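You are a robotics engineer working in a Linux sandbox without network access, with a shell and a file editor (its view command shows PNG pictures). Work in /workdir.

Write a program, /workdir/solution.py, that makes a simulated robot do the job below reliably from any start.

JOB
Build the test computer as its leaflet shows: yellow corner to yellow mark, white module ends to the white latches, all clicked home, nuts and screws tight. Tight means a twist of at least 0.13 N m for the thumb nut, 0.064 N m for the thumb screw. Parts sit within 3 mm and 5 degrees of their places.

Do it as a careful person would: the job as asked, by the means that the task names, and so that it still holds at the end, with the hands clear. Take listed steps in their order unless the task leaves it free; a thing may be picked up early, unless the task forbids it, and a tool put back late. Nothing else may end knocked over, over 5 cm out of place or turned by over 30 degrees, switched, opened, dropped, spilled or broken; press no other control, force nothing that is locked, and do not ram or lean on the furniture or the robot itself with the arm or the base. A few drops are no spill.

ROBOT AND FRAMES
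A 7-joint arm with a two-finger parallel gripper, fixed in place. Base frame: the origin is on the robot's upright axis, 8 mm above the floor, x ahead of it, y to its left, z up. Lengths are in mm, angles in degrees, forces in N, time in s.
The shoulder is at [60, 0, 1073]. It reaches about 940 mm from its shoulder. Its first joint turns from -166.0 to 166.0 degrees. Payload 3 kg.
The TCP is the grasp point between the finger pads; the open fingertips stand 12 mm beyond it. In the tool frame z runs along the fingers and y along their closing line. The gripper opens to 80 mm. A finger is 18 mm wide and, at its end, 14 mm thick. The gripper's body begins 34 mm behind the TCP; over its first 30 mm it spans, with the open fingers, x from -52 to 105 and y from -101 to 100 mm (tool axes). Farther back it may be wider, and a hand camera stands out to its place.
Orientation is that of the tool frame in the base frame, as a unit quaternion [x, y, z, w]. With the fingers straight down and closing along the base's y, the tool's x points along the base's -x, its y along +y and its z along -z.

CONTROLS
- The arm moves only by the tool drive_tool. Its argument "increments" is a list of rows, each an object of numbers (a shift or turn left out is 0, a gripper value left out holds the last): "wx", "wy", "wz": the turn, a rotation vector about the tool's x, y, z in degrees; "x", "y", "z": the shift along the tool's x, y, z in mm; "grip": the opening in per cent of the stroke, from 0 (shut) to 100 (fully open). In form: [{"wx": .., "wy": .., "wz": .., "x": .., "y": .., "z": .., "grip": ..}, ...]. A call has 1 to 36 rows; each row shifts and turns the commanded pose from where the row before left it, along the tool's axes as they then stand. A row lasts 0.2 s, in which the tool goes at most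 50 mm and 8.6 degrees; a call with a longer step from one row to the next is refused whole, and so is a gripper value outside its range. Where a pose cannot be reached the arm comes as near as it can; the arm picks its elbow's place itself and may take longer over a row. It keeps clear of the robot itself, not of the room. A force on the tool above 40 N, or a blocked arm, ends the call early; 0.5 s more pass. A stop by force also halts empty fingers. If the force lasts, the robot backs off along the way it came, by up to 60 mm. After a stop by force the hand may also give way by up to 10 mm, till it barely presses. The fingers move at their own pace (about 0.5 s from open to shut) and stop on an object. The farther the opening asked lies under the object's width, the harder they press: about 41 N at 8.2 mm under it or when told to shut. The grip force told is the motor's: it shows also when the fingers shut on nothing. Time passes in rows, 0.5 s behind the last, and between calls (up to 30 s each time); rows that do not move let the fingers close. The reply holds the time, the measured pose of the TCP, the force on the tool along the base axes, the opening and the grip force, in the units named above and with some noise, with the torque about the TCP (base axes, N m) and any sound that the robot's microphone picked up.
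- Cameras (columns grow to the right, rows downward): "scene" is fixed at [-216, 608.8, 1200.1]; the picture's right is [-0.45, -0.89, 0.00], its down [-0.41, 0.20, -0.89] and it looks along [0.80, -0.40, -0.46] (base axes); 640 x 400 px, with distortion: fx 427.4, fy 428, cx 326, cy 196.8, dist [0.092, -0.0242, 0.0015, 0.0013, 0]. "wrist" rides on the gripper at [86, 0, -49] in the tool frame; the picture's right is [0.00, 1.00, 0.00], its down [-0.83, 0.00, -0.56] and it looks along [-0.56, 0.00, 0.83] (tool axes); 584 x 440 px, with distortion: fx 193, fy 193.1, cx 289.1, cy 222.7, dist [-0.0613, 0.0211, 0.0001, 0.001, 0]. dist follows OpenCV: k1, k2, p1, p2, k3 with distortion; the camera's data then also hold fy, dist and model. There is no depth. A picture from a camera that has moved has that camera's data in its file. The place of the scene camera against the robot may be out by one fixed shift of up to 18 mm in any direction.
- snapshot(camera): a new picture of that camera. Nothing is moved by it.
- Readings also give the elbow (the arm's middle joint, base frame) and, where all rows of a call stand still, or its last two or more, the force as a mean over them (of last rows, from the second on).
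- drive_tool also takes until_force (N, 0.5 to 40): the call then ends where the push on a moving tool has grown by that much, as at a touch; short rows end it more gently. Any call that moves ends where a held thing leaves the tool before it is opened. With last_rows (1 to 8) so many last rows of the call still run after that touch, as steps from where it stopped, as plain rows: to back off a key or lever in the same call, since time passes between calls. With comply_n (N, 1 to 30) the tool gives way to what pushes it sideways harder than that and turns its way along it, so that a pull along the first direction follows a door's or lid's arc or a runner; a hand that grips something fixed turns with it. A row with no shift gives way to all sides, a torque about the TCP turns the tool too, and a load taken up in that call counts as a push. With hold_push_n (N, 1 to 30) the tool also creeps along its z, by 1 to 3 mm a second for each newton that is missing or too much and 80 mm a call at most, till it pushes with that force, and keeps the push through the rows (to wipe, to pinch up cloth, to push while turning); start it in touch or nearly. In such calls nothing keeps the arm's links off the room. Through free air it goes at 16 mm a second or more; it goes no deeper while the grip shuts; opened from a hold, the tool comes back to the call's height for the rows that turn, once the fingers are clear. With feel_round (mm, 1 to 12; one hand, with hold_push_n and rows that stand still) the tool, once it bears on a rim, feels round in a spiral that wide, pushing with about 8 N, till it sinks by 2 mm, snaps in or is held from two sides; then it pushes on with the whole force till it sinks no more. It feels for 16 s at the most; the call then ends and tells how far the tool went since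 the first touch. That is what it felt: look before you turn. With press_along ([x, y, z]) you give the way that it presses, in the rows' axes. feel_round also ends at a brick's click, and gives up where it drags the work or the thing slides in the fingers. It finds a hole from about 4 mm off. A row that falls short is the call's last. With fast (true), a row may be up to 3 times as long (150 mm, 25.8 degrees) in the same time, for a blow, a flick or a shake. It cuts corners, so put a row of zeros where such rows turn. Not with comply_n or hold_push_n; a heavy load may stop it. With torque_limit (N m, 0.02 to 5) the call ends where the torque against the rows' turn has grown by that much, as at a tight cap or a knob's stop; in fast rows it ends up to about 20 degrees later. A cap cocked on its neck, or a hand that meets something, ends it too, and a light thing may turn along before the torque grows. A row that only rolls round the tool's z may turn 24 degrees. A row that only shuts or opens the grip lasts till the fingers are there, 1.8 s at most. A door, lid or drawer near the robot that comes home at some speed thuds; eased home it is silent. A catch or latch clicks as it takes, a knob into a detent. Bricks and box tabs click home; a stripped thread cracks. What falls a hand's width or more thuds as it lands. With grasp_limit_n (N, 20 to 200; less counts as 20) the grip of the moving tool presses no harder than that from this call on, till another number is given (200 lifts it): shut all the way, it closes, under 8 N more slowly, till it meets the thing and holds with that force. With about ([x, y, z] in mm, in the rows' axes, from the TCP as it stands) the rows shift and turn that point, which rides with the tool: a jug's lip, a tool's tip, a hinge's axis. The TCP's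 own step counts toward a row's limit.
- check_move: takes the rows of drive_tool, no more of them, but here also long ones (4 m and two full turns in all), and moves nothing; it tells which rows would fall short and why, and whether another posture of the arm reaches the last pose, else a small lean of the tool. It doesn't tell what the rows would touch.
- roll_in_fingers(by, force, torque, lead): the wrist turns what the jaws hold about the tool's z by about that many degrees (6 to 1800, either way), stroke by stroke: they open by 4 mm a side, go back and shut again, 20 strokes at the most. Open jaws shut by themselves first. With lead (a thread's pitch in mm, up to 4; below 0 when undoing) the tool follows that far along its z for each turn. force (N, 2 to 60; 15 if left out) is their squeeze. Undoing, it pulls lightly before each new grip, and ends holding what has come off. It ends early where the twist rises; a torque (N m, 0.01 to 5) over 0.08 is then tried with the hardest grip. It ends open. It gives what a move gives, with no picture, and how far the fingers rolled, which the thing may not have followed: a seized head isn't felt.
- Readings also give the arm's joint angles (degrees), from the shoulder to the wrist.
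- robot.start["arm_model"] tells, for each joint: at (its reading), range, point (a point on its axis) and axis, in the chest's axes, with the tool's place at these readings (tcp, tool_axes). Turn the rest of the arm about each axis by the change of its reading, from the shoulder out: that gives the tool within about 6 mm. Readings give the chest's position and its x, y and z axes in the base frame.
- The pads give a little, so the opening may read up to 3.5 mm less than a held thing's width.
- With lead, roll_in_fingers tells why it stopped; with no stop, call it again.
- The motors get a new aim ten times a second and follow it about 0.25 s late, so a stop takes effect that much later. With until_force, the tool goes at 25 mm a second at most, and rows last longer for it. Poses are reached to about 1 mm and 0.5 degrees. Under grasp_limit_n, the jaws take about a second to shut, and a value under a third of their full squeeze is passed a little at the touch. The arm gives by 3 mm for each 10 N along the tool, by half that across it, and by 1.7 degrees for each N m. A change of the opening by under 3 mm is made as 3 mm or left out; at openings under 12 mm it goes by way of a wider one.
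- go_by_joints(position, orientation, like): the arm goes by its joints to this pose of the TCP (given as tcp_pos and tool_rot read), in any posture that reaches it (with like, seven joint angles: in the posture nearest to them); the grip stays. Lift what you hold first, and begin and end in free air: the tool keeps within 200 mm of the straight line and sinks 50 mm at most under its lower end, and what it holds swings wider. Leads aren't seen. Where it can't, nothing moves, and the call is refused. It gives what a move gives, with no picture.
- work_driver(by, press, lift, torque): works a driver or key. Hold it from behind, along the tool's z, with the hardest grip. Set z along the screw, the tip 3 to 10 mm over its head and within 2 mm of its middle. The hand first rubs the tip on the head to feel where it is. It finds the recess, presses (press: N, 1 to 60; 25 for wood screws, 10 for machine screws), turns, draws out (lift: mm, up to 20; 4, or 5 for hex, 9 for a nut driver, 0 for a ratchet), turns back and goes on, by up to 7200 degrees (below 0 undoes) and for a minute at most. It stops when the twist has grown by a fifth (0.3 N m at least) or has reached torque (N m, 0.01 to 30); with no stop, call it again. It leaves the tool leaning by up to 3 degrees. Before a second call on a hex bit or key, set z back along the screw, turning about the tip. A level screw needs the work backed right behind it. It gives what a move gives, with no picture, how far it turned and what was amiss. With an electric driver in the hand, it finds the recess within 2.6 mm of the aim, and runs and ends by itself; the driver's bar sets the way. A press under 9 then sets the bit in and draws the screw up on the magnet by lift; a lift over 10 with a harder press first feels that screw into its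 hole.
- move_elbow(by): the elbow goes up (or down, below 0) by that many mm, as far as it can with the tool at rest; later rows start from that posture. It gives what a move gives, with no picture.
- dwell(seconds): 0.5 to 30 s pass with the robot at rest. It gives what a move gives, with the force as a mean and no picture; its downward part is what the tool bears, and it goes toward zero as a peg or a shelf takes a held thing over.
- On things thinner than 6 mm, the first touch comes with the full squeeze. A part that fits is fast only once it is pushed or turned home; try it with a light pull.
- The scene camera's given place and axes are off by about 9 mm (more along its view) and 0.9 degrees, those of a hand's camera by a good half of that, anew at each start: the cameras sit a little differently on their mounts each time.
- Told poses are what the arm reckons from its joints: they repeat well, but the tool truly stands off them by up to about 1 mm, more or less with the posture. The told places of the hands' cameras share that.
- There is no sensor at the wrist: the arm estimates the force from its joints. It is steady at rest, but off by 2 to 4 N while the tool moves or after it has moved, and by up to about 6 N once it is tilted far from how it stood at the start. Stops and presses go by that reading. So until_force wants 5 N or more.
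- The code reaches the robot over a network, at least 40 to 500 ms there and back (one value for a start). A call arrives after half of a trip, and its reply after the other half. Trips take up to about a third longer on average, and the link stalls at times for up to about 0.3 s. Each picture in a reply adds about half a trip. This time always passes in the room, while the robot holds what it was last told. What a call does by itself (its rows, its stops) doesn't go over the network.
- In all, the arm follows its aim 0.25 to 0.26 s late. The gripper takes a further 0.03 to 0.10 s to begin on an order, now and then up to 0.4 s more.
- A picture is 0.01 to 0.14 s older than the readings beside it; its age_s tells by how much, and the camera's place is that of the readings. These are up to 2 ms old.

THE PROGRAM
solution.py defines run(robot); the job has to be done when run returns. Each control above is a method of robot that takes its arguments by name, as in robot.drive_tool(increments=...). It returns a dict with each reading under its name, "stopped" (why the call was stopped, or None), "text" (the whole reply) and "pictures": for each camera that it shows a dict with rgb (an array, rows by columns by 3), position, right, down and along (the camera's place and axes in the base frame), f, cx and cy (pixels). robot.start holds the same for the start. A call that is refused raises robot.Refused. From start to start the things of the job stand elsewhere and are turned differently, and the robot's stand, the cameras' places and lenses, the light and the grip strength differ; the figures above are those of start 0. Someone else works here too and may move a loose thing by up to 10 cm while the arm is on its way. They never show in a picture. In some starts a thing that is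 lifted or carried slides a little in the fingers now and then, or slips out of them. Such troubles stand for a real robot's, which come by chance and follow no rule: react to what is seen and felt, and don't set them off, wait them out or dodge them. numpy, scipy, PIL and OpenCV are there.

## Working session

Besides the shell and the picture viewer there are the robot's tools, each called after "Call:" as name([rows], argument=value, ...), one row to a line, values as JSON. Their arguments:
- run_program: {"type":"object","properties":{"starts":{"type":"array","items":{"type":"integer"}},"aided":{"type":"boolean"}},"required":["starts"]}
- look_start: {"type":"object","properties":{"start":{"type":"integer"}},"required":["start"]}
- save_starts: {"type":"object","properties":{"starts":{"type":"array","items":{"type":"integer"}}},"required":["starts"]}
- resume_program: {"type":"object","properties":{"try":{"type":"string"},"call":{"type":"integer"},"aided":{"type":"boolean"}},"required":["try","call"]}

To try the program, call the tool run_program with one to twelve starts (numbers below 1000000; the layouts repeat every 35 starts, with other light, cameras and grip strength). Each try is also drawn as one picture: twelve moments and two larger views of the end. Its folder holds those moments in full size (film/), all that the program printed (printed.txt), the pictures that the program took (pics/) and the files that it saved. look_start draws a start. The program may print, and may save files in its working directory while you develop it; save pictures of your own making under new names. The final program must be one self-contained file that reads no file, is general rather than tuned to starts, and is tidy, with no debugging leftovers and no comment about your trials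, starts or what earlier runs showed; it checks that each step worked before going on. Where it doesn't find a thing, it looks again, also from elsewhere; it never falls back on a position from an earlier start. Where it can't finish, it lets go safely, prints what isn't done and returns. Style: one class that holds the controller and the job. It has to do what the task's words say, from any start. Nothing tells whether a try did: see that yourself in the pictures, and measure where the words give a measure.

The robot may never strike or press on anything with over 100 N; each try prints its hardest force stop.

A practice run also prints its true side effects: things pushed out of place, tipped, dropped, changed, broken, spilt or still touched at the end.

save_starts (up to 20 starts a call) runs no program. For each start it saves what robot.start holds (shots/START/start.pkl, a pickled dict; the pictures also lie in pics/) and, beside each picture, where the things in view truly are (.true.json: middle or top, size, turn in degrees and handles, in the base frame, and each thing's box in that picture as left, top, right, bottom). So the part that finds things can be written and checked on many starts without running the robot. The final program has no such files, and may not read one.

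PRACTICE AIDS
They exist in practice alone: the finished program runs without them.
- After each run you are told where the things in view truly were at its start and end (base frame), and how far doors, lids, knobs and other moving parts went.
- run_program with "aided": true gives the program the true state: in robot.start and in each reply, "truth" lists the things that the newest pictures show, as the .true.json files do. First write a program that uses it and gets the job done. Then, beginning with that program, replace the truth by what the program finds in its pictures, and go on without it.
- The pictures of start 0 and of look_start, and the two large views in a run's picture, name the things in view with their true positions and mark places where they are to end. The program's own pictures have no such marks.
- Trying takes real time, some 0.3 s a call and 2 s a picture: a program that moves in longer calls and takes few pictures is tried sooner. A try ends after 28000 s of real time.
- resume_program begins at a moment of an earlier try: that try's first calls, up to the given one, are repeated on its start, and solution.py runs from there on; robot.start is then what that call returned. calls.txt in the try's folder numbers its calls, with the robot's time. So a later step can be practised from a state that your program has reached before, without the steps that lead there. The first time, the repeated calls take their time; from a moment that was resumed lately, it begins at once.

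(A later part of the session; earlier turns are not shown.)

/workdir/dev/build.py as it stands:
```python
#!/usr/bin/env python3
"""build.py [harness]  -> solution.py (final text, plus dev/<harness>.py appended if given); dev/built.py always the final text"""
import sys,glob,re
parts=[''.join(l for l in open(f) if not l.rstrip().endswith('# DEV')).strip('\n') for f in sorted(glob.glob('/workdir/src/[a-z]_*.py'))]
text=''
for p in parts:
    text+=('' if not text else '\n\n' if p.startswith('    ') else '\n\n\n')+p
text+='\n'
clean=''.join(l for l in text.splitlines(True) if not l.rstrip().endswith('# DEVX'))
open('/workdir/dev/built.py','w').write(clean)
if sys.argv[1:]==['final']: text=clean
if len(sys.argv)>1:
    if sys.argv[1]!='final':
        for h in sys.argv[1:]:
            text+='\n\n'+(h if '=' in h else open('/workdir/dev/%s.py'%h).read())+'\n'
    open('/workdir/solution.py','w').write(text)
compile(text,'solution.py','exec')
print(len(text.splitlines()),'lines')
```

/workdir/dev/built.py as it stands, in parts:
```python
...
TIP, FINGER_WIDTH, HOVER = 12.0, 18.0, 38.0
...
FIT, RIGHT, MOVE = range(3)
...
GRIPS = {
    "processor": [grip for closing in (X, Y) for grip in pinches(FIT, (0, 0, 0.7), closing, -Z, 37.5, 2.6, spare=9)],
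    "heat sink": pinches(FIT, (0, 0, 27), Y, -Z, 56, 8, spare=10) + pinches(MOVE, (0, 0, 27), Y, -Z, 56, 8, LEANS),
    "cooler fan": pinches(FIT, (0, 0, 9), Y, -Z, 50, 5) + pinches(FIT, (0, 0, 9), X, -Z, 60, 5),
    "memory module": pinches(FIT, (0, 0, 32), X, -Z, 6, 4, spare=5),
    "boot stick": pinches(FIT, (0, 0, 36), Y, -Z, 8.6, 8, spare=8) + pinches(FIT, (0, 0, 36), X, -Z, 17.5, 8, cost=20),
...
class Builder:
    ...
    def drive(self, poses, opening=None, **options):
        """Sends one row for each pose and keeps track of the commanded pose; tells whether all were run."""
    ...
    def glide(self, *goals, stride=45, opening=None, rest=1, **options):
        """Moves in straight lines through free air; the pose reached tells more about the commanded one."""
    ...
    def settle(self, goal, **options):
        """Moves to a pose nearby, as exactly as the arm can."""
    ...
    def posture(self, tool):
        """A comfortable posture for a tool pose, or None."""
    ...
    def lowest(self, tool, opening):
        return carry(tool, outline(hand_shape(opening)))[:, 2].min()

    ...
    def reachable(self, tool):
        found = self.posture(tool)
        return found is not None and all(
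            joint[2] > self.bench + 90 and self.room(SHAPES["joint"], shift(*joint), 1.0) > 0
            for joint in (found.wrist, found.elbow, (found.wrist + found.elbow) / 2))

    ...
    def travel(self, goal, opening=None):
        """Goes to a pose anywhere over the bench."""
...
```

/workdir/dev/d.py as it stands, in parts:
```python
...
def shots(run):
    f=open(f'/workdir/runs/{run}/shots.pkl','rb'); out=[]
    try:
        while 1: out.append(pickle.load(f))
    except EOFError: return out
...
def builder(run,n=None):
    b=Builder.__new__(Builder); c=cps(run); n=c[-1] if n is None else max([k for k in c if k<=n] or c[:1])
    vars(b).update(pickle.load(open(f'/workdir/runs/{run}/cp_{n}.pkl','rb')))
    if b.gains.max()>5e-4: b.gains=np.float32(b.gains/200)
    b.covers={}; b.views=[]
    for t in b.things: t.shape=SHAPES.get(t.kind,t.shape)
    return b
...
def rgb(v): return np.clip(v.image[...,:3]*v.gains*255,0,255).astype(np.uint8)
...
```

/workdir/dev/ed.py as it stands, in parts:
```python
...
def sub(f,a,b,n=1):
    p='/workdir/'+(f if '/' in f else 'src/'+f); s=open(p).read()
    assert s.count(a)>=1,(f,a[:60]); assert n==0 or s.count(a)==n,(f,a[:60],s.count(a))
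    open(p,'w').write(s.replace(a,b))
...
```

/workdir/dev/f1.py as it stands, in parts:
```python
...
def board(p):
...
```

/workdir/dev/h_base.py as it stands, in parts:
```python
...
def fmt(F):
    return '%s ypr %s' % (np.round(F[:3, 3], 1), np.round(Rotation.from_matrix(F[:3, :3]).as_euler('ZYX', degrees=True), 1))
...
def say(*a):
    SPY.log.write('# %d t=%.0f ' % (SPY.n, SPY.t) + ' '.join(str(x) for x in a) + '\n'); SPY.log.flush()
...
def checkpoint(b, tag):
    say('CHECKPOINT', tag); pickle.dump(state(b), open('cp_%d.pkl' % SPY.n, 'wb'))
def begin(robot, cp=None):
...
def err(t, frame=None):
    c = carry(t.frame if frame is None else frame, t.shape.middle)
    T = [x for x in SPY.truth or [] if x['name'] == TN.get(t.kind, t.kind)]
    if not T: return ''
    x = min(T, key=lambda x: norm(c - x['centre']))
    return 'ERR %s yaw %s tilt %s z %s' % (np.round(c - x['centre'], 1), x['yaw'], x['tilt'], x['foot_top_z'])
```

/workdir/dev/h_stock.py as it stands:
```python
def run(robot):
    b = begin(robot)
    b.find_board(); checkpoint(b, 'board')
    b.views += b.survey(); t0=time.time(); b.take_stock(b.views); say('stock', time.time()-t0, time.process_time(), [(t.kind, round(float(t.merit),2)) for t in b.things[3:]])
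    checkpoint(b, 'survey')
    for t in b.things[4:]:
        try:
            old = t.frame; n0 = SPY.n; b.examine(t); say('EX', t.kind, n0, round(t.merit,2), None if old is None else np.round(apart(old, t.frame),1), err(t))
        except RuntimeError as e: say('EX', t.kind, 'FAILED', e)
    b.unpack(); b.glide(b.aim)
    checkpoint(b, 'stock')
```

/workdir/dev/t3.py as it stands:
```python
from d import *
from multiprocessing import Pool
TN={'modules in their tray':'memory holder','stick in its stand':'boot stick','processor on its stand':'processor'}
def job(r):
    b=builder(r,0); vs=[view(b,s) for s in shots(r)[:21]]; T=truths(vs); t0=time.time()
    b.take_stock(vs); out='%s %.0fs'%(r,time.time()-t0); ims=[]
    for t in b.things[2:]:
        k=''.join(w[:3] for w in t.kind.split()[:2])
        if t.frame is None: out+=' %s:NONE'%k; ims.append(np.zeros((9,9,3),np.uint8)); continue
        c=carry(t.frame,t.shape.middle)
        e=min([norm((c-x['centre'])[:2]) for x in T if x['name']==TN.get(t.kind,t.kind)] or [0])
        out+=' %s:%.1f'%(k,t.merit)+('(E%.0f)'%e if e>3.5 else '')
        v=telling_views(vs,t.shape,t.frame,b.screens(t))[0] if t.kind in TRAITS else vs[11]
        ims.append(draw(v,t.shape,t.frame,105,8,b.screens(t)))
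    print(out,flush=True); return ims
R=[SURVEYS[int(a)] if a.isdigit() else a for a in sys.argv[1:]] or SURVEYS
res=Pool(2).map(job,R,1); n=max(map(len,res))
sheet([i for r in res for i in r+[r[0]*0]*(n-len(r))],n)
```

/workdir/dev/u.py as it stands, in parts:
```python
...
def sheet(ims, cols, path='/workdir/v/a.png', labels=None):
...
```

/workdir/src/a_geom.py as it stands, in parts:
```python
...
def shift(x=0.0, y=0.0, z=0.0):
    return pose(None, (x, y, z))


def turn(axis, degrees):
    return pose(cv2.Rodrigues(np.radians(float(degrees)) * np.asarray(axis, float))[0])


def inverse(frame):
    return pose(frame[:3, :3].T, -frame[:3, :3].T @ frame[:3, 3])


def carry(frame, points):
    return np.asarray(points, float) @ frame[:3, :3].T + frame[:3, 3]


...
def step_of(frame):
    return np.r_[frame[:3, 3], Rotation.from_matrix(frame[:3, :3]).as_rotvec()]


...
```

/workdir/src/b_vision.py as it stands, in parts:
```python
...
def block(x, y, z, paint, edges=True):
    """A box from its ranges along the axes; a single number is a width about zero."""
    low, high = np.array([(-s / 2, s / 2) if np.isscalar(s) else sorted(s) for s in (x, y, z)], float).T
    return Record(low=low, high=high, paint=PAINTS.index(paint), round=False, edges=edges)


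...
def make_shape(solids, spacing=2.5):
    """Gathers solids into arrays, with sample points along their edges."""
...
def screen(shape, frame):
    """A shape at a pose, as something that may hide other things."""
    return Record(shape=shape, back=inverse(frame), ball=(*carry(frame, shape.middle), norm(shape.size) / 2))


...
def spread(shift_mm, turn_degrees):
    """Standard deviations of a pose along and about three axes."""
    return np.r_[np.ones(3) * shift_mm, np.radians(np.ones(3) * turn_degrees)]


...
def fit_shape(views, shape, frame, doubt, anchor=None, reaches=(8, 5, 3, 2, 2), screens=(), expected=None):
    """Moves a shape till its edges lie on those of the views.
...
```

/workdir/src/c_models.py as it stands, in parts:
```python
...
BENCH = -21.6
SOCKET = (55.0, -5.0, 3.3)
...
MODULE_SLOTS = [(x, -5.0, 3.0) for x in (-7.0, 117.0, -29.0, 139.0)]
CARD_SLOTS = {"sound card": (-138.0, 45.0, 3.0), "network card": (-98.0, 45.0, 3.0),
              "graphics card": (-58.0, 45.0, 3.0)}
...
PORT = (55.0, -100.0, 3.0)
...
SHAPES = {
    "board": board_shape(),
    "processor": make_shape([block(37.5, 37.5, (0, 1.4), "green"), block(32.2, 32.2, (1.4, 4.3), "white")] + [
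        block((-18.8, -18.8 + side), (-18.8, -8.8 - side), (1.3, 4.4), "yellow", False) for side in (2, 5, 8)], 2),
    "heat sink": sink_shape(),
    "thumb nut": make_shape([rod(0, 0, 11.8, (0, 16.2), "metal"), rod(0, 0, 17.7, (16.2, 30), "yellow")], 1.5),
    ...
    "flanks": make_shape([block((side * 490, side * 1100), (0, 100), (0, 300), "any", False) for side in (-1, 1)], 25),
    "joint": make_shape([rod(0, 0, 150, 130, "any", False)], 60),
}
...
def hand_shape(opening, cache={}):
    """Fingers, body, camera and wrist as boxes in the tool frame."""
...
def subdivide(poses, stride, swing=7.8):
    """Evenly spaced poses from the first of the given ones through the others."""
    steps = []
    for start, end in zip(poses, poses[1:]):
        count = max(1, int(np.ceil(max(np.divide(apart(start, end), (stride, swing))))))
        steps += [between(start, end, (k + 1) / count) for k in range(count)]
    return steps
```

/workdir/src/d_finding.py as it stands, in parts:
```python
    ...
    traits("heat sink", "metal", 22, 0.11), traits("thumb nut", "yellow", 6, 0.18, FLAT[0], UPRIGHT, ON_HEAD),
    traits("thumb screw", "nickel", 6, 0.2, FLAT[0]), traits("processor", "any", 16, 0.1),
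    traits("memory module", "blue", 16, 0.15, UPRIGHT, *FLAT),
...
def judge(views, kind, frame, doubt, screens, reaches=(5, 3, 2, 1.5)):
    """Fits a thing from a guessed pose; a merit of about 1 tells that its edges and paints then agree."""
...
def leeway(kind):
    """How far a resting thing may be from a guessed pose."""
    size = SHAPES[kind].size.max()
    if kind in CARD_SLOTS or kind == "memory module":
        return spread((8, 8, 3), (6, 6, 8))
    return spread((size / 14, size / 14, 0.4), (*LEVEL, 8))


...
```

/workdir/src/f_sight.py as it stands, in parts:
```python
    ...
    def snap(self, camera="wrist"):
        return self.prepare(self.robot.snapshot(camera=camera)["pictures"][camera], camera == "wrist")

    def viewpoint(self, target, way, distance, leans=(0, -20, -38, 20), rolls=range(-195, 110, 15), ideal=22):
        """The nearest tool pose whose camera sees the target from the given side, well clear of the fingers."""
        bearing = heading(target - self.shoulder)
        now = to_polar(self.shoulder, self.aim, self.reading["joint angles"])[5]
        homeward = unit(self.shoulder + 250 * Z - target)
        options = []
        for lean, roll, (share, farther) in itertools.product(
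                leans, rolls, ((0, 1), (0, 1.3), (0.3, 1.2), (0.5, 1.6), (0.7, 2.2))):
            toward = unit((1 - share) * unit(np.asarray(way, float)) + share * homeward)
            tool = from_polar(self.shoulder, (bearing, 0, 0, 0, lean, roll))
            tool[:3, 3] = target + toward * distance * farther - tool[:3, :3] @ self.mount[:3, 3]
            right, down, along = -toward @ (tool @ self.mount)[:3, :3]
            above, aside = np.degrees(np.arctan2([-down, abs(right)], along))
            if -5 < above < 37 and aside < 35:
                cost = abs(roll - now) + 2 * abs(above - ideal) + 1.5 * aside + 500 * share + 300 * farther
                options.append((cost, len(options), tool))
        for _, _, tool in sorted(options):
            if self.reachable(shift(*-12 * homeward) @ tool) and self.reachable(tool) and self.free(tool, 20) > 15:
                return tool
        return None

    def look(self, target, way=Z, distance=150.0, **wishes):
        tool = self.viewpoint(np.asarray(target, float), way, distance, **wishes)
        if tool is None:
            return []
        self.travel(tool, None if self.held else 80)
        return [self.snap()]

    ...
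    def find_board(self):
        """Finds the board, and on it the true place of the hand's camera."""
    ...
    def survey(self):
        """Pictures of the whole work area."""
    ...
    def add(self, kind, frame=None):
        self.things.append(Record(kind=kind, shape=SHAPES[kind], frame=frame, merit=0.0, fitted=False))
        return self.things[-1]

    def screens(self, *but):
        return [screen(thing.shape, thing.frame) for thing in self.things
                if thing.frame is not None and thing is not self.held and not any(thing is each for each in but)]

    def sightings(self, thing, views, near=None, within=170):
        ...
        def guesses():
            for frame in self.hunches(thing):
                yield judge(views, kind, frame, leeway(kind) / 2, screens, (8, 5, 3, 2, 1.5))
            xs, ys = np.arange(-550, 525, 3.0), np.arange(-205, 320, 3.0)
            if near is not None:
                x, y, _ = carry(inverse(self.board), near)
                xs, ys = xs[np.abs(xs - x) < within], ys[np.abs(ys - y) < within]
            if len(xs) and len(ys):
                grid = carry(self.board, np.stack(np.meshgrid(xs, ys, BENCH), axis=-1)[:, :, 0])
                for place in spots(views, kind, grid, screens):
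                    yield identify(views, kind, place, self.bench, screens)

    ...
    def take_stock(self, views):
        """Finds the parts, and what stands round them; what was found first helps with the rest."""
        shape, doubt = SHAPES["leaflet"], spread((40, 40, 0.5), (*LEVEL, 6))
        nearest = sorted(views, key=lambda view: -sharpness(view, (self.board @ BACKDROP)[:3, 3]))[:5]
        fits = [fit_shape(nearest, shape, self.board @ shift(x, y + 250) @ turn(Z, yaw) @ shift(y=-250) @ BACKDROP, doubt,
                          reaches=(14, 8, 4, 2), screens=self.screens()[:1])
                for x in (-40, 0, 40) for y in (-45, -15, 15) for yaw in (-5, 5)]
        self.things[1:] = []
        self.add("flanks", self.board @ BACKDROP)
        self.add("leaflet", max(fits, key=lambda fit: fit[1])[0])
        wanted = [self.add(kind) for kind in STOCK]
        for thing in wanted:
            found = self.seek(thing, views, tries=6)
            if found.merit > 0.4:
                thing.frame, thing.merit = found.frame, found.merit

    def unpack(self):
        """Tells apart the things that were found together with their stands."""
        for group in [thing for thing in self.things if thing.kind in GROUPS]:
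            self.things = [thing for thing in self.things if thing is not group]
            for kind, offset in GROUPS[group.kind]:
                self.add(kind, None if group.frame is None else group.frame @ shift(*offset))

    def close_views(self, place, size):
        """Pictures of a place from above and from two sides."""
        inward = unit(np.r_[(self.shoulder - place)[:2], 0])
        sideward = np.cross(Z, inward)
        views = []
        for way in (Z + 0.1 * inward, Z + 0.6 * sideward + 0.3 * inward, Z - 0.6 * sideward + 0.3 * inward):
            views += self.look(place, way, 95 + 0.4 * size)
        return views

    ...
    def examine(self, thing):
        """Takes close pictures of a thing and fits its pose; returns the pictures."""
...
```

View /workdir/v/a.png

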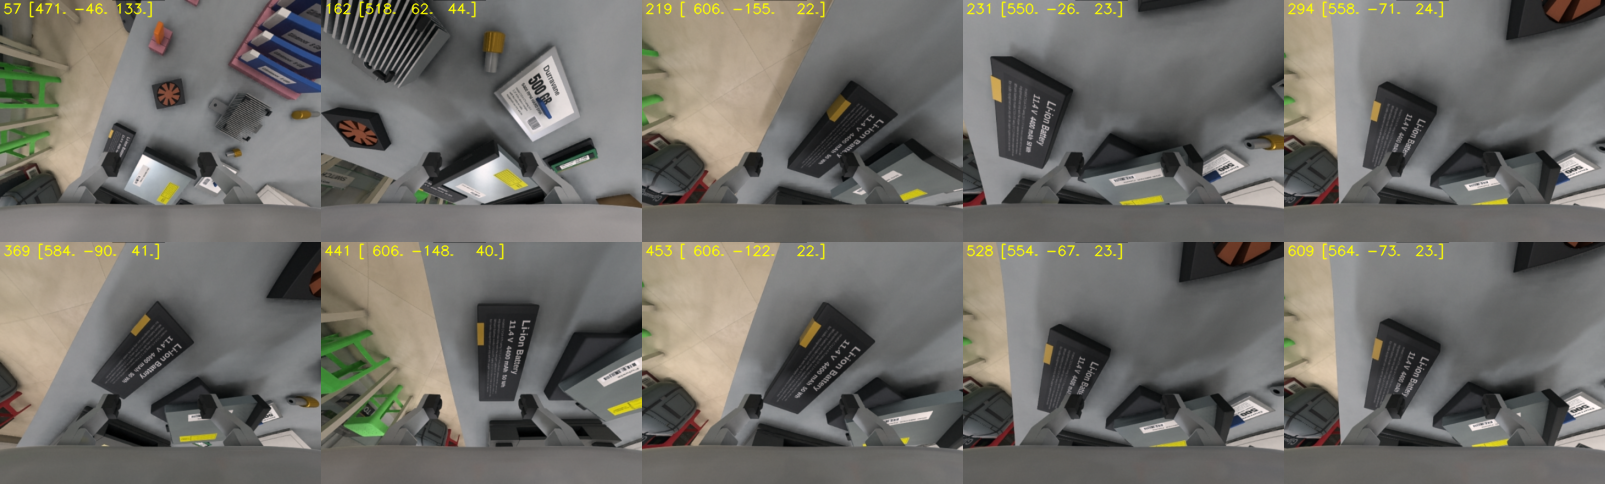

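```bash
cd /workdir && export OMP_NUM_THREADS=1 OPENBLAS_NUM_THREADS=1 && python3 - <<'E'
import sys; sys.path[:0]=['/workdir/dev']
from ed import *
S='f_sight.py'; F='d_finding.py'
sub(F,'"nickel", 6, 0.2,','"nickel", 6, 0.17,')
sub(S,'if -5 < above < 37 and aside < 35:','if -12 < above < 37 and aside < 35 and self.lowest(tool, 80) > self.bench + 85:')
sub(S,'((0, 1), (0, 1.3), (0.3, 1.2), (0.5, 1.6), (0.7, 2.2))','((0, 1), (0, 1.2), (0, 1.45), (0.3, 1.2), (0.5, 1.6), (0.7, 2.2))')
sub(S,'views += self.look(place, way, 95 + 0.4 * size)','views += self.look(place, way, 120 + 0.25 * size, ideal=15)')
sub(S,'np.arange(-550, 525, 3.0)','np.arange(-550, 520, 3.0)')
sub('c_models.py','''    "joint":''','''    "other work": make_shape([block(x, (-195, 400), (0, 55), "any", False) for x in ((525, 1100), (-570, -1100))], 25),
    "joint":''')
sub(S,'''        self.add("leaflet",''','''        self.add("other work", self.board @ shift(z=BENCH))
        self.add("leaflet",''')
sub(S,'''                if thing.frame is not None and thing is not self.held and not any(thing is each for each in but)]''','''                if thing.frame is not None and thing.kind != "other work"
                and not any(thing is each for each in (self.held, *but))]''')
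sub(S,'''            if found.merit > 0.4:
                thing.frame, thing.merit = found.frame, found.merit
''','''            if found.merit > 0.4:
                thing.frame, thing.merit = found.frame, found.merit
        for thing in wanted:
            if thing.merit < 0.8:
                self.examine(thing)
''')
sub('dev/t3.py','b.take_stock(vs)','b.examine=lambda t:0; b.take_stock(vs)'); sub('dev/t3.py','b.things[2:]','b.things[3:]')
E
cat > src/g_hand.py <<'E'
    # ------------------------------------------------------------ handling

    def strain(self, thing, frame, grip):
        """How awkward it is to have a thing in a grip at a pose; infinite if it cannot be done."""
        tool = frame @ grip.tool
        if self.lowest(tool, grip.opening) < self.bench + 0.2:
            return np.inf
        if not all(self.reachable(each) for each in (tool, tool @ shift(z=-HOVER), shift(z=60) @ tool)):
            return np.inf
        room = min(self.room(hand_shape(grip.opening), tool @ shift(z=-back), 10.0, [thing]) for back in (0, 15, HOVER))
        if room < 0.7:
            return np.inf
        return grip.cost + self.posture(tool).strain + 40 * (1 + tool[2, 2]) + 100 / room

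    def transfer(self, thing, frame, goals, use):
        """The best grip, and its goal, to take a thing from a pose to one of the goals; or None."""
        best = Record(cost=np.inf)
        picks = [(self.strain(thing, frame, grip), k, grip) for k, grip in enumerate(GRIPS[thing.kind]) if grip.use == use]
        for (first, _, grip), goal in itertools.product(sorted(picks), goals):
            if first + 15 < best.cost:
                cost = first + self.strain(thing, goal, grip)
                best = min(best, Record(cost=cost, grip=grip, goal=goal), key=lambda each: each.cost)
        return best if best.cost < np.inf else None

    def set_jaws(self, opening, **options):
        self.drive([self.aim] * 3, opening, **options)

    def pick(self, thing, grip, views, squeeze=200):
        """Takes a thing in a grip, after a last look from just above it."""
        self.travel(thing.frame @ grip.tool @ shift(z=-HOVER), 80)
        view = self.snap()
        found = judge([view] * 2 + views[:2], thing.kind, thing.frame, leeway(thing.kind) / 4, self.screens(thing), (3, 2, 1.5))
        say("hover", thing.kind, round(found.merit, 2), np.round(step_of(inverse(thing.frame) @ found.frame), 2), err(thing, found.frame))  # DEVX
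        thing.frame = found.frame
        tool = thing.frame @ grip.tool
        self.glide(tool @ shift(z=-HOVER), opening=grip.opening, rest=3)
        self.settle(tool, stride=6, until_force=12)
        self.set_jaws(0, grasp_limit_n=squeeze)
        say("closed", self.opening, self.reading["grip_force"], self.reading["force"])  # DEVX
        if not grip.width - 4.5 < self.opening < grip.width + 2:
            raise RuntimeError(f"the {thing.kind} was not gripped")
        thing.grip = inverse(grip.tool)
        thing.grip[[0, 2], 3] = (inverse(self.tool) @ thing.frame)[[0, 2], 3]
        self.held = thing
        self.glide(shift(z=25) @ self.aim, stride=8, rest=0)
        self.glide(shift(z=35) @ self.aim, stride=20)

    def see_in_hand(self, view):
        thing = self.held
        frame, score = fit_shape([view], thing.shape, view.tool @ thing.grip, spread((1.5, 0.3, 1.5), (0.3, 2, 0.3)),
                                 anchor=view.tool, reaches=(6, 4, 2, 1.5))
        say("in hand", thing.kind, round(score, 2), fmt(inverse(view.tool) @ frame @ inverse(thing.grip)), err(thing, frame))  # DEVX
        thing.grip = inverse(view.tool) @ frame
        return score

    def see_board(self, view, place):
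        """The small motion that takes the board to where this view shows it."""
        frame, score = fit_shape([view], SHAPES["board"], self.board, spread((1.0, 1.0, 0.5), (0.1, 0.1, 0.2)),
                                 anchor=shift(*place), reaches=(3, 2, 1.5),
                                 screens=self.screens(self.things[0]) + [screen(self.held.shape, view.tool @ self.held.grip)] if self.held else [])
        say("board", round(score, 2), np.round(carry(frame @ inverse(self.board), place) - place, 2))  # DEVX
        return frame @ inverse(self.board)

    def bring(self, goal, height):
        """Carries the held thing to a height over a goal; returns the goal as the camera sees it from there."""
        self.travel(shift(z=height) @ goal @ inverse(self.held.grip))
        view = self.snap()
        self.see_in_hand(view)
        return self.see_board(view, goal[:3, 3]) @ goal

    def release(self, opening):
        self.held.frame = self.tool @ self.held.grip
        self.set_jaws(opening)
        self.held = None
        self.glide(self.aim @ shift(z=-HOVER), stride=15)
E
cat >> dev/h_base.py <<'E'
def get(b, kind, k=0): return [t for t in b.things if t.kind == kind][k]
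def rep(b, tag, goal=None):
    r = b.reading; F = b.tool @ b.held.grip if b.held else b.tool
    say(tag, fmt(inverse(b.board if goal is None else goal) @ F), 'F', r.get('mean force', r['force']), 'T', r['ft_torque'], 'op', r['opening'], {k: v for k, v in r.items() if k not in ('t', 'tcp_pos', 'tool_rot', 'force', 'mean force', 'ft_torque', 'opening', 'grip_force', 'joint angles', 'elbow', 'chest position', 'chest axes', 'text', 'pictures', 'truth', "joints allow a turn about the tool's z of") and v is not None})
def stock(b):
    b.find_board(); checkpoint(b, 'board')
    b.views += b.survey(); b.take_stock(b.views); say('stock', [(t.kind[:9], round(float(t.merit),2)) for t in b.things[4:]])
    b.unpack(); b.glide(b.aim); checkpoint(b, 'stock')
E
cat > dev/h_x1.py <<'E'
def one(b, t, goals, height, entry, push):
    vs = b.examine(t); m = b.transfer(t, t.frame, goals, FIT)
    if m is None: say('NO PLAN', t.kind); return
    b.pick(t, m.grip, vs); b.see_in_hand(b.snap())
    goal = b.bring(m.goal, height); at = lambda z: shift(z=z) @ goal @ inverse(t.grip)
    b.settle(at(entry), stride=10); checkpoint(b, 'over ' + t.kind); b.see_in_hand(b.snap()); rep(b, 'over', goal)
    b.drive(subdivide([b.aim, at(-6)], 1.5), until_force=7); rep(b, 'touch', goal)
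    for f in push:
        b.drive([b.aim] * 8, hold_push_n=f); rep(b, 'push %d' % f, goal)
    b.drive([b.aim] * 5, hold_push_n=3); b.see_in_hand(b.snap())
    b.release(m.grip.opening); b.set_jaws(80); b.snap(); say('END', t.kind, err(t, goal), 'board z', round(b.board[2, 3], 1)); checkpoint(b, t.kind)
    return True
def run(robot):
    b = begin(robot); stock(b); B = b.board
    sink = B @ shift(55, -5, 7.6)
    jobs = [(get(b, 'processor'), [B @ shift(*SOCKET)], 25, 6, (10, 20)),
            (get(b, 'heat sink'), [sink, sink @ turn(Z, 180)], 36, 24, (10,)),
            (get(b, 'cooler fan'), [sink @ shift(z=36) @ turn(Z, a) for a in (0, 180)], 25, 9, (10, 25))]
    jobs += [(get(b, 'memory module', k), [B @ shift(*MODULE_SLOTS[k])], 45, 13, (12, 22, 30)) for k in (0, 2)]
    jobs += [(get(b, k), [B @ shift(*v)], 75, 12, (12, 22, 30)) for k, v in CARD_SLOTS.items()]
    jobs += [(get(b, 'boot stick'), [B @ shift(*PORT)], 35, 15, (12, 22, 30))]
    for j in jobs:
        try: one(b, *j)
        except RuntimeError as e:
            say('FAIL', j[0].kind, e)
            if b.held: return
E
python3 dev/build.py h_base h_x1
```

```text
1573 lines
```

Call:
run_program(starts=[8,22], aided=true)

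```text
start 8: the program ran to its end; ended at 329 s after 299 calls; force stops 1, the hardest at 52 N; side effects: none; picture: runs/013_start8/film.png
truly, at the start (base frame, mm): processor middle [505.0, 161.0, 751.0], turned -7.0 degrees; heat sink middle [819.0, 277.0, 756.0], turned -7.0 degrees; thumb nut middle [595.0, 54.0, 744.0], turned -156.0 degrees; thumb nut middle [427.0, 190.0, 744.0], turned -8.0 degrees; cooler fan middle [695.0, 153.0, 743.0], turned -17.0 degrees; long memory module middle [591.0, 276.0, 760.0], turned -31.0 degrees; long memory module middle [613.0, 263.0, 760.0], turned -31.0 degrees; long memory module middle [635.0, 249.0, 760.0], turned -31.0 degrees; long memory module middle [657.0, 236.0, 760.0], turned -31.0 degrees; graphics card middle [271.0, 678.0, 776.0], turned -30.0 degrees; network card middle [237.0, 710.0, 776.0], turned -30.0 degrees; sound card middle [196.0, 728.0, 776.0], turned -30.0 degrees; thumb screw middle [38.0, 556.0, 742.0], turned -159.0 degrees; thumb screw middle [93.0, 590.0, 742.0], turned -67.0 degrees; thumb screw middle [256.0, 537.0, 742.0], turned 179.0 degrees; boot stick middle [622.0, 99.0, 763.0], turned -34.0 degrees
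truly, at the end (base frame, mm): heat sink middle [819.0, 277.0, 756.0], turned -7.0 degrees; thumb nut middle [595.0, 54.0, 744.0], turned -156.0 degrees; thumb nut middle [427.0, 190.0, 744.0], turned -8.0 degrees; cooler fan middle [448.0, 363.0, 773.0], turned 145.0 degrees; long memory module middle [591.0, 276.0, 760.0], turned -31.0 degrees; long memory module middle [613.0, 263.0, 760.0], turned -31.0 degrees; long memory module middle [635.0, 249.0, 760.0], turned -31.0 degrees; long memory module middle [657.0, 236.0, 760.0], turned -31.0 degrees; graphics card middle [271.0, 678.0, 776.0], turned -30.0 degrees; network card middle [365.0, 511.0, 801.0], turned -34.0 degrees; sound card middle [292.0, 555.0, 754.0], turned 147.0 degrees; thumb screw middle [38.0, 556.0, 742.0], turned -159.0 degrees; thumb screw middle [93.0, 590.0, 742.0], turned -67.0 degrees; boot stick middle [622.0, 99.0, 763.0], turned -34.0 degrees; memory holder middle [624.0, 256.0, 742.0], turned -31.0 degrees; processor rest middle [505.0, 161.0, 742.0], turned -7.0 degrees

start 22: the program crashed; ended at 198 s after 204 calls; force stops 0; side effects: none; picture: runs/013_start22/film.png
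truly, at the start (base frame, mm): processor middle [570.0, 193.0, 755.0], turned -61.0 degrees; heat sink middle [809.0, 273.0, 761.0], turned 80.0 degrees; thumb nut middle [695.0, 190.0, 749.0], turned -93.0 degrees; thumb nut middle [433.0, 227.0, 749.0], turned -43.0 degrees; cooler fan middle [770.0, 165.0, 748.0], turned 159.0 degrees; long memory module middle [645.0, 376.0, 765.0], turned -37.0 degrees; long memory module middle [666.0, 361.0, 765.0], turned -37.0 degrees; long memory module middle [687.0, 345.0, 765.0], turned -37.0 degrees; long memory module middle [707.0, 329.0, 765.0], turned -37.0 degrees; graphics card middle [272.0, 655.0, 781.0], turned -17.0 degrees; network card middle [233.0, 679.0, 780.0], turned -17.0 degrees; sound card middle [188.0, 687.0, 780.0], turned -17.0 degrees; thumb screw middle [217.0, 535.0, 747.0], turned 152.0 degrees; thumb screw middle [285.0, 544.0, 747.0], turned 147.0 degrees; thumb screw middle [345.0, 641.0, 747.0], turned -127.0 degrees; boot stick middle [650.0, 139.0, 767.0], turned -59.0 degrees
truly, at the end (base frame, mm): processor middle [570.0, 193.0, 755.0], turned -61.0 degrees; heat sink middle [809.0, 273.0, 761.0], turned 80.0 degrees; thumb nut middle [695.0, 190.0, 749.0], turned -93.0 degrees; thumb nut middle [433.0, 227.0, 749.0], turned -43.0 degrees; cooler fan middle [770.0, 165.0, 748.0], turned 159.0 degrees; long memory module middle [645.0, 376.0, 765.0], turned -37.0 degrees; long memory module middle [666.0, 361.0, 765.0], turned -37.0 degrees; long memory module middle [687.0, 345.0, 765.0], turned -37.0 degrees; long memory module middle [707.0, 329.0, 765.0], turned -37.0 degrees; graphics card middle [272.0, 655.0, 781.0], turned -17.0 degrees; network card middle [233.0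, 679.0, 780.0], turned -17.0 degrees; sound card middle [188.0, 687.0, 780.0], turned -17.0 degrees; thumb screw middle [217.0, 535.0, 747.0], turned 152.0 degrees; thumb screw middle [285.0, 544.0, 747.0], turned 147.0 degrees; thumb screw middle [345.0, 641.0, 747.0], turned -127.0 degrees; boot stick middle [650.0, 139.0, 767.0], turned -59.0 degrees
Traceback (most recent call last):
  File "solution.py", line 1560, in run
    b = begin(robot); stock(b); B = b.board
                      ~~~~~^^^
  File "solution.py", line 1542, in stock
    b.views += b.survey(); b.take_stock(b.views); say('stock', [(t.kind[:9], round(float(t.merit),2)) for t in b.things[4:]])
                           ~~~~~~~~~~~~^^^^^^^^^
  File "solution.py", line 1355, in take_stock
    self.examine(thing)
    ~~~~~~~~~~~~^^^^^^^
  File "solution.py", line 1402, in examine
    raise RuntimeError(f"the {thing.kind} was not found")
RuntimeError: the network card was not found
```

```bash
cd /workdir; for s in 8; do echo == $s; grep -h '^#' runs/013_start$s/log.txt | sed 's/  */ /g' | cut -c1-250; done
```

```text
== 8
# 24 t=27 CHECKPOINT board
# 69 t=82 close card rack 1.04 [-311.6 138.7 -21.6] ypr [4.7 0. 0. ]
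# 78 t=89 close network card 0.73 [-311.6 137. -14.5] ypr [ 4.6 -3.4 -0.7]
# 78 t=89 stock [('label fee', 0.87), ('modules i', 1.59), ('stick in ', 1.22), ('cooler fa', 1.57), ('screw sta', 1.27), ('graphics ', 0.99), ('card rack', 1.04), ('sound car', 0.97), ('network c', 0.73), ('processor', 1.98), ('heat sink', 1.35), ('
# 79 t=90 CHECKPOINT stock
# 88 t=99 close processor 2.49 [ 213.9 -138.7 -8.2] ypr [27.1 0. 0. ]
# 91 t=103 hover processor 2.35 [-0.1 -0.08 -0.01 -0. 0. -0. ] ERR [-0.6 0.3 -0.5] yaw -7.0 tilt 0 z [748.0, 753.0]
# 94 t=108 closed 36.5 31.3 [-1.3, 1.6, -0.5]
# 97 t=111 in hand processor 0.36 [ 0.4 0.1 -0. ] ypr [-0.1 -0.1 0.1] ERR [ 0.4 0.1 -0.1] yaw -7.0 tilt 0 z [808.0, 812.0]
# 100 t=114 in hand processor 0.34 [ 0.2 0.1 -0.1] ypr [-0. -0.1 0. ] ERR [-0.6 -0.6 -0. ] yaw -34.0 tilt 0 z [785.0, 789.0]
# 100 t=114 board 0.41 [-0.34 0.01 0.29]
# 101 t=115 CHECKPOINT over processor
# 102 t=115 in hand processor 0.38 [ 0.3 0. -0.1] ypr [ 0. -0.1 0. ] ERR [-0.7 -0.9 0.3] yaw -34.0 tilt 0 z [766.0, 771.0]
# 102 t=115 over [ 0.2 -0.3 6.1] ypr [-0.1 -0.1 0.2] F [-1.3, -0.3, -0.1] T [0.13, -0.16, 0.07] op 36.5 {}
# 103 t=117 touch [0.2 0.3 2.5] ypr [-0.1 -0.1 0.4] F [-0.4, -1.6, -0.9] T [0.33, 0.0, 0.07] op 36.5 {'stopped': "stopped in row 5: the force on the tool changed by as much as was asked; the commanded pose now lies on the row's line, as far along as 
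# 104 t=119 push 10 [0.1 0.2 0.8] ypr [-0.1 0. 0.1] F [-3.43, -3.04, 8.52] T [0.18, 0.01, 0.13] op 36.5 {}
# 105 t=121 push 20 [0.1 0.2 0.8] ypr [-0.1 -0. 0.3] F [-7.17, -5.93, 19.56] T [0.06, -0.06, 0.15] op 36.5 {}
# 107 t=122 in hand processor 0.28 [-0. 0. -0.4] ypr [-0. 0.4 0. ] ERR [-0.5 -0.8 0.4] yaw -34.0 tilt 0 z [761.0, 766.0]
# 111 t=126 END processor ERR [-0.7 -0.6 -0.8] yaw -34.0 tilt 0 z [761.0, 765.0] board z 756.4
# 111 t=126 CHECKPOINT processor
# 120 t=136 close heat sink 2.65 [408.6 133.5 -21.4] ypr [-153.2 -0. -0. ]
# 120 t=136 NO PLAN heat sink
# 129 t=146 close cooler fan 1.51 [376.3 -38.2 -21.8] ypr [-162.9 -0. -0. ]
# 132 t=153 hover cooler fan 1.71 [ 0.08 0.01 0.05 -0. 0. -0. ] ERR [ 0.3 -0.1 -0.5] yaw -17.0 tilt 0 z [735.0, 751.0]
# 135 t=159 closed 49.3 31.5 [-1.4, -0.9, 0.3]
# 138 t=161 in hand cooler fan 0.41 [-0.7 0.1 -0.3] ypr [-0. -0.4 -0. ] ERR [-0.9 0.3 -0.3] yaw -17.0 tilt 0 z [795.0, 811.0]
# 141 t=168 in hand cooler fan 0.39 [ 0.2 -0. -0.3] ypr [-0.1 0. -0. ] ERR [ 0.3 -0.7 -0.8] yaw 146.0 tilt 1 z [825.0, 842.0]
# 141 t=168 board 0.32 [-0.08 0.17 0.14]
# 142 t=169 CHECKPOINT over cooler fan
# 143 t=169 in hand cooler fan 0.34 [-0.1 0. 0. ] ypr [-0.1 -0.2 -0.1] ERR [ 0.6 -0.1 -0.2] yaw 146.0 tilt 1 z [809.0, 826.0]
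# 143 t=169 over [ 0.4 -0.3 8.6] ypr [ 0.3 -0.1 0.1] F [-1.3, 0.0, -1.0] T [0.03, -0.12, -0.01] op 49.3 {'stops so far': '1, the hardest at 52 N'}
# 144 t=172 touch [-0.1 -0. -5.7] ypr [-0.2 -0.1 0.1] F [-0.9, 0.1, -1.0] T [0.09, -0.17, 0.07] op 49.3 {'stops so far': '1, the hardest at 52 N'}
# 145 t=174 push 10 [ 0.3 0.4 -35.3] ypr [-0.3 -0.3 -0. ] F [-0.46, -0.3, 0.68] T [-0.18, -0.04, -0.01] op 49.3 {'stops so far': '1, the hardest at 52 N'}
# 146 t=176 push 25 [ 0.4 0.6 -35.6] ypr [-0.3 -0.2 0.2] F [-5.65, -4.17, 23.11] T [-0.4, 0.04, -0.1] op 49.3 {'stops so far': '1, the hardest at 52 N'}
# 148 t=178 in hand cooler fan 0.35 [ 0.4 -0.1 -0.4] ypr [ 0. -0.5 0.1] ERR [ 0.5 0.2 -0.2] yaw 145.0 tilt 0 z [765.0, 781.0]
# 152 t=183 END cooler fan ERR [ 0.6 -1.4 35. ] yaw 146.0 tilt 0 z [765.0, 781.0] board z 756.4
# 152 t=183 CHECKPOINT cooler fan
# 161 t=190 close memory module 1.45 [221. 4.5 -15.8] ypr [ 3.1 -0.9 -0.1]
# 161 t=190 NO PLAN memory module
# 170 t=196 close memory module 0.96 [274.2 7.1 -15.9] ypr [ 3.2 -2.7 -0.3]
# 170 t=196 NO PLAN memory module
# 179 t=206 close sound card 0.87 [-356.4 134. -15.4] ypr [ 4.6 -3.5 -0.3]
# 182 t=208 hover sound card 0.92 [-0.15 0.2 -0.22 0.01 0. -0. ] ERR [-0.2 -0.2 -0.8] yaw -30.0 tilt 3 z [741.0, 811.0]
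# 185 t=213 closed 2.0 30.8 [-0.3, 0.8, -0.4]
# 188 t=215 in hand sound card 0.45 [ 0.3 -0.1 -0.1] ypr [ 0.1 -0.2 -0. ] ERR [ 0.1 0.3 -1.2] yaw -30.0 tilt 3 z [801.0, 871.0]
# 191 t=218 in hand sound card 0.35 [ 1.2 0.4 -0.1] ypr [-0.3 -0.1 -0.9] ERR [-1.1 -1. -0.2] yaw -34.0 tilt 0 z [835.0, 904.0]
# 191 t=218 board 0.4 [ 0.31 -0.11 0.02]
# 192 t=220 CHECKPOINT over sound card
# 193 t=220 in hand sound card 0.36 [-0.4 -0.4 0.2] ypr [ 0.2 -0.1 0.5] ERR [-0.1 -1.1 -1.2] yaw -35.0 tilt 1 z [772.0, 841.0]
# 193 t=220 over [ 1.4 1.2 11.7] ypr [-0.3 -0.5 0.4] F [-0.7, -0.4, -1.7] T [0.01, -0.06, 0.01] op 2.0 {'stops so far': '1, the hardest at 52 N'}
# 194 t=222 touch [0.9 0.5 7. ] ypr [-0.3 -0.3 -0. ] F [-2.2, -1.5, 0.8] T [0.28, -0.21, 0.13] op 2.0 {'stopped': "stopped in row 6: the force on the tool changed by as much as was asked; the commanded pose now lies on the row's line, as far along as
# 195 t=224 push 12 [0.6 0.6 6.5] ypr [-0.3 -0.3 0.7] F [-4.58, -5.42, 10.61] T [0.39, -0.45, 0.07] op 2.0 {'stops so far': '1, the hardest at 52 N'}
# 196 t=227 push 22 [0.2 0.5 6.4] ypr [-0.5 -0.3 0.8] F [-6.91, -9.22, 20.96] T [0.34, -0.42, -0.02] op 2.0 {'stops so far': '1, the hardest at 52 N'}
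# 197 t=229 push 30 [0.2 0.4 6.2] ypr [-0.6 -0.2 0.7] F [-9.91, -11.63, 28.89] T [0.29, -0.38, -0.16] op 2.0 {'stops so far': '1, the hardest at 52 N'}
# 199 t=230 in hand sound card 0.39 [-0.6 -0.1 -0.1] ypr [ 0.1 -0.5 0.2] ERR [-0.1 -0.6 -1.4] yaw -35.0 tilt 1 z [767.0, 837.0]
# 203 t=234 END sound card ERR [ 37.7 -26.1 39.9] yaw 147.0 tilt 98 z [739.0, 768.0] board z 756.4
# 203 t=234 CHECKPOINT sound card
# 212 t=242 close network card 0.82 [-311.3 137.2 -14.8] ypr [ 4.7 -3.8 -0.7]
# 215 t=248 hover network card 0.93 [ 0.22 -0.01 0.08 0. -0. -0. ] ERR [ 0.5 -0.5 -0.2] yaw -30.0 tilt 3 z [741.0, 811.0]
# 218 t=253 closed 1.7 31.0 [-1.2, 2.1, -0.9]
# 221 t=255 in hand network card 0.49 [ 0.2 -0.1 -0.2] ypr [ 0.1 0.1 -0. ] ERR [-0.4 -0.1 0.7] yaw -30.0 tilt 4 z [801.0, 871.0]
# 224 t=258 in hand network card 0.36 [ 0.2 0. -0.1] ypr [0. 0.3 0. ] ERR [0.2 0.7 0.4] yaw -34.0 tilt 0 z [833.0, 904.0]
# 224 t=258 board 0.32 [-0.01 -0.13 0.17]
# 225 t=260 CHECKPOINT over network card
# 226 t=260 in hand network card 0.41 [ 0.1 -0. -0.1] ypr [0. 0. 0.] ERR [0.6 0.9 1.1] yaw -34.0 tilt 0 z [771.0, 840.0]
# 226 t=260 over [-0.1 0.6 11.9] ypr [-0.1 0.1 -0.1] F [-1.2, -0.1, -2.0] T [0.08, -0.1, -0.01] op 2.0 {'stops so far': '1, the hardest at 52 N'}
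# 227 t=262 touch [-0.4 0.9 7.3] ypr [-0.1 0.2 0.1] F [-1.8, -1.0, -0.5] T [0.18, -0.1, 0.04] op 2.0 {'stopped': "stopped in row 7: the force on the tool changed by as much as was asked; the commanded pose now lies on the row's line, as far along as 
# 228 t=264 push 12 [-0.6 0.9 7.2] ypr [-0.1 0.2 0.4] F [-4.17, -4.89, 11.45] T [0.28, -0.15, 0.11] op 2.0 {'stops so far': '1, the hardest at 52 N'}
# 229 t=266 push 22 [-0.5 0.8 7. ] ypr [-0.1 0.2 0.6] F [-6.02, -8.84, 20.81] T [0.08, -0.05, 0.11] op 2.0 {'stops so far': '1, the hardest at 52 N'}
# 230 t=269 push 30 [-0.6 0.7 6.8] ypr [-0.1 0.1 0.8] F [-8.18, -12.23, 28.87] T [0.15, -0.11, 0.02] op 2.0 {'stops so far': '1, the hardest at 52 N'}
# 232 t=270 in hand network card 0.41 [ 0.4 -0. -0.1] ypr [-0. 0. -0.] ERR [0.1 0.3 0.5] yaw -34.0 tilt 1 z [765.0, 836.0]
# 236 t=275 END network card ERR [ 0.2 -0.5 -6.9] yaw -34.0 tilt 1 z [765.0, 836.0] board z 756.4
# 236 t=275 CHECKPOINT network card
# 245 t=282 close graphics card 1.16 [-267.3 140.5 -15.2] ypr [ 4.6 0.6 -0.2]
# 245 t=282 NO PLAN graphics card
# 254 t=295 close boot stick 0.24 [ 346.8 -125.2 -16.5] ypr [-177.7 -0. -0. ]
# 299 t=329 FAIL boot stick the boot stick was not found
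```

```bash
cd /workdir && grep -h '^\(103\|13[0-9]\|140\) ' runs/013_start8/log.txt | grep -v 'snapshot\|check_move' | sed 's/  */ /g; s/.joint angles.: \[[^]]*\]//; s/.ft_torque.: \[[^]]*\]//' | cut -c1-520; grep -h '^#' runs/013_start22/log.txt | sed 's/  */ /g' | cut -c1-120; export OMP_NUM_THREADS=1; cat > dev/sh.py <<'E'
from d import *
r=sys.argv[1]; b=builder(r,0); N=[int(a) for a in sys.argv[3:]]; S=shots(r); f=float(sys.argv[2])
S=[min(S,key=lambda s:abs(s['n']-n)) for n in N]
sheet([cv2.resize(rgb(view(b,s))[:385],None,fx=f,fy=f,interpolation=cv2.INTER_AREA if f<1 else cv2.INTER_CUBIC) for s in S],min(len(S),int(3/f)),labels=[s['n'] for s in S])
E
python3 dev/sh.py 013_start8 1 107 111 193 226 236 254
```

```text
103 [93] drive_tool {'increments': '9 rows grip None', 'until_force': 7} -> {'stopped': "stopped in row 5: the force on the tool changed by as much as was asked; the commanded pose now lies on the row's line, as far along as the tool got", 't': 116.6, 'tcp_pos': [449.0, 361.9, 772.3], 'force': [-0.4, -1.6, -0.9], , 'opening': 36.5, 'grip_force': 30.9, , 'stopped in row 5': "the force on the tool changed by as much as was asked; the commanded pose now lies on the row's line, as far along as the tool got"}
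131 [118] drive_tool {'increments': '30 rows grip 100.0'} -> {'t': 153.4, 'tcp_pos': [695.2, 153.1, 788.3], 'force': [-0.5, -0.6, 0.5], 'mean force': [-0.05, -0.52, -0.26], , 'opening': 80.0, 'grip_force': 0.0, , 'stops so far': '1, the hardest at 52 N'}
133 [119] drive_tool {'increments': '4 rows grip 80.0'} -> {'t': 154.9, 'tcp_pos': [695.2, 153.1, 788.3], 'force': [-0.4, -0.6, 0.5], 'mean force': [-0.43, -0.58, 0.51], , 'opening': 64.1, 'grip_force': 0.0, , 'stops so far': '1, the hardest at 52 N'}
134 [120] drive_tool {'increments': '8 rows grip None', 'until_force': 12} -> {'t': 157.3, 'tcp_pos': [695.8, 153.3, 751.0], 'force': [-1.5, -0.9, 0.2], , 'opening': 64.1, 'grip_force': 0.1, , 'stops so far': '1, the hardest at 52 N'}
135 [121] drive_tool {'increments': '3 rows grip 0.0', 'grasp_limit_n': 200} -> {'t': 158.7, 'tcp_pos': [695.8, 153.3, 751.1], 'force': [-1.4, -0.9, 0.3], 'mean force': [-1.43, -0.96, 0.3], , 'opening': 49.3, 'grip_force': 31.5, , 'stops so far': '1, the hardest at 52 N'}
136 [122] drive_tool {'increments': '4 rows grip None'} -> {'t': 160.1, 'tcp_pos': [694.9, 152.9, 775.3], 'force': [-0.2, -0.3, -0.8], , 'opening': 49.3, 'grip_force': 31.0, , 'stops so far': '1, the hardest at 52 N'}
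137 [123] drive_tool {'increments': '3 rows grip None'} -> {'t': 161.2, 'tcp_pos': [695.2, 153.0, 811.0], 'force': [-0.9, -0.1, -1.9], , 'opening': 49.3, 'grip_force': 31.3, , 'stops so far': '1, the hardest at 52 N'}
140 [129] drive_tool {'increments': '30 rows grip None'} -> {'t': 168.1, 'tcp_pos': [447.8, 361.7, 841.0], 'force': [0.4, -0.4, -0.3], 'mean force': [-0.08, -0.15, -0.74], , 'opening': 49.3, 'grip_force': 31.2, , 'stops so far': '1, the hardest at 52 N'}
# 24 t=28 CHECKPOINT board
# 69 t=82 close stick in its stand 1.46 [ 341.3 -107.6 -22. ] ypr [-24. -0. -0.]
# 78 t=91 close graphics card 0.74 [-259.8 79. -15.3] ypr [18.1 0.4 -0.3]
# 87 t=101 close card rack 1.13 [-302.1 66.5 -21.7] ypr [18.3 -0. -0. ]
# 96 t=108 close sound card 0.69 [-344.6 51.1 -15.7] ypr [18.3 -3.3 -0.1]
# 105 t=114 close network card 0.55 [-301.8 64.7 -14.9] ypr [18.3 -3.4 -0.8]
# 123 t=130 close network card 0.59 [-301.9 64.6 -14.7] ypr [18.2 -3.4 -0.8]
# 132 t=140 close network card 0.57 [-301.9 64.5 -14.5] ypr [18.2 -3.4 -0.8]
# 141 t=147 close network card 0.56 [-302.1 64.7 -14.7] ypr [18.3 -3.3 -0.8]
# 150 t=154 close network card 0.6 [-302.1 64.7 -15. ] ypr [18.2 -3.3 -0.7]
# 195 t=191 close network card 0.59 [-302. 64.6 -14.8] ypr [18.1 -3.3 -0.9]
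# 204 t=198 close network card 0.59 [-301.9 64.9 -14.9] ypr [18.2 -3.6 -0.7]
```

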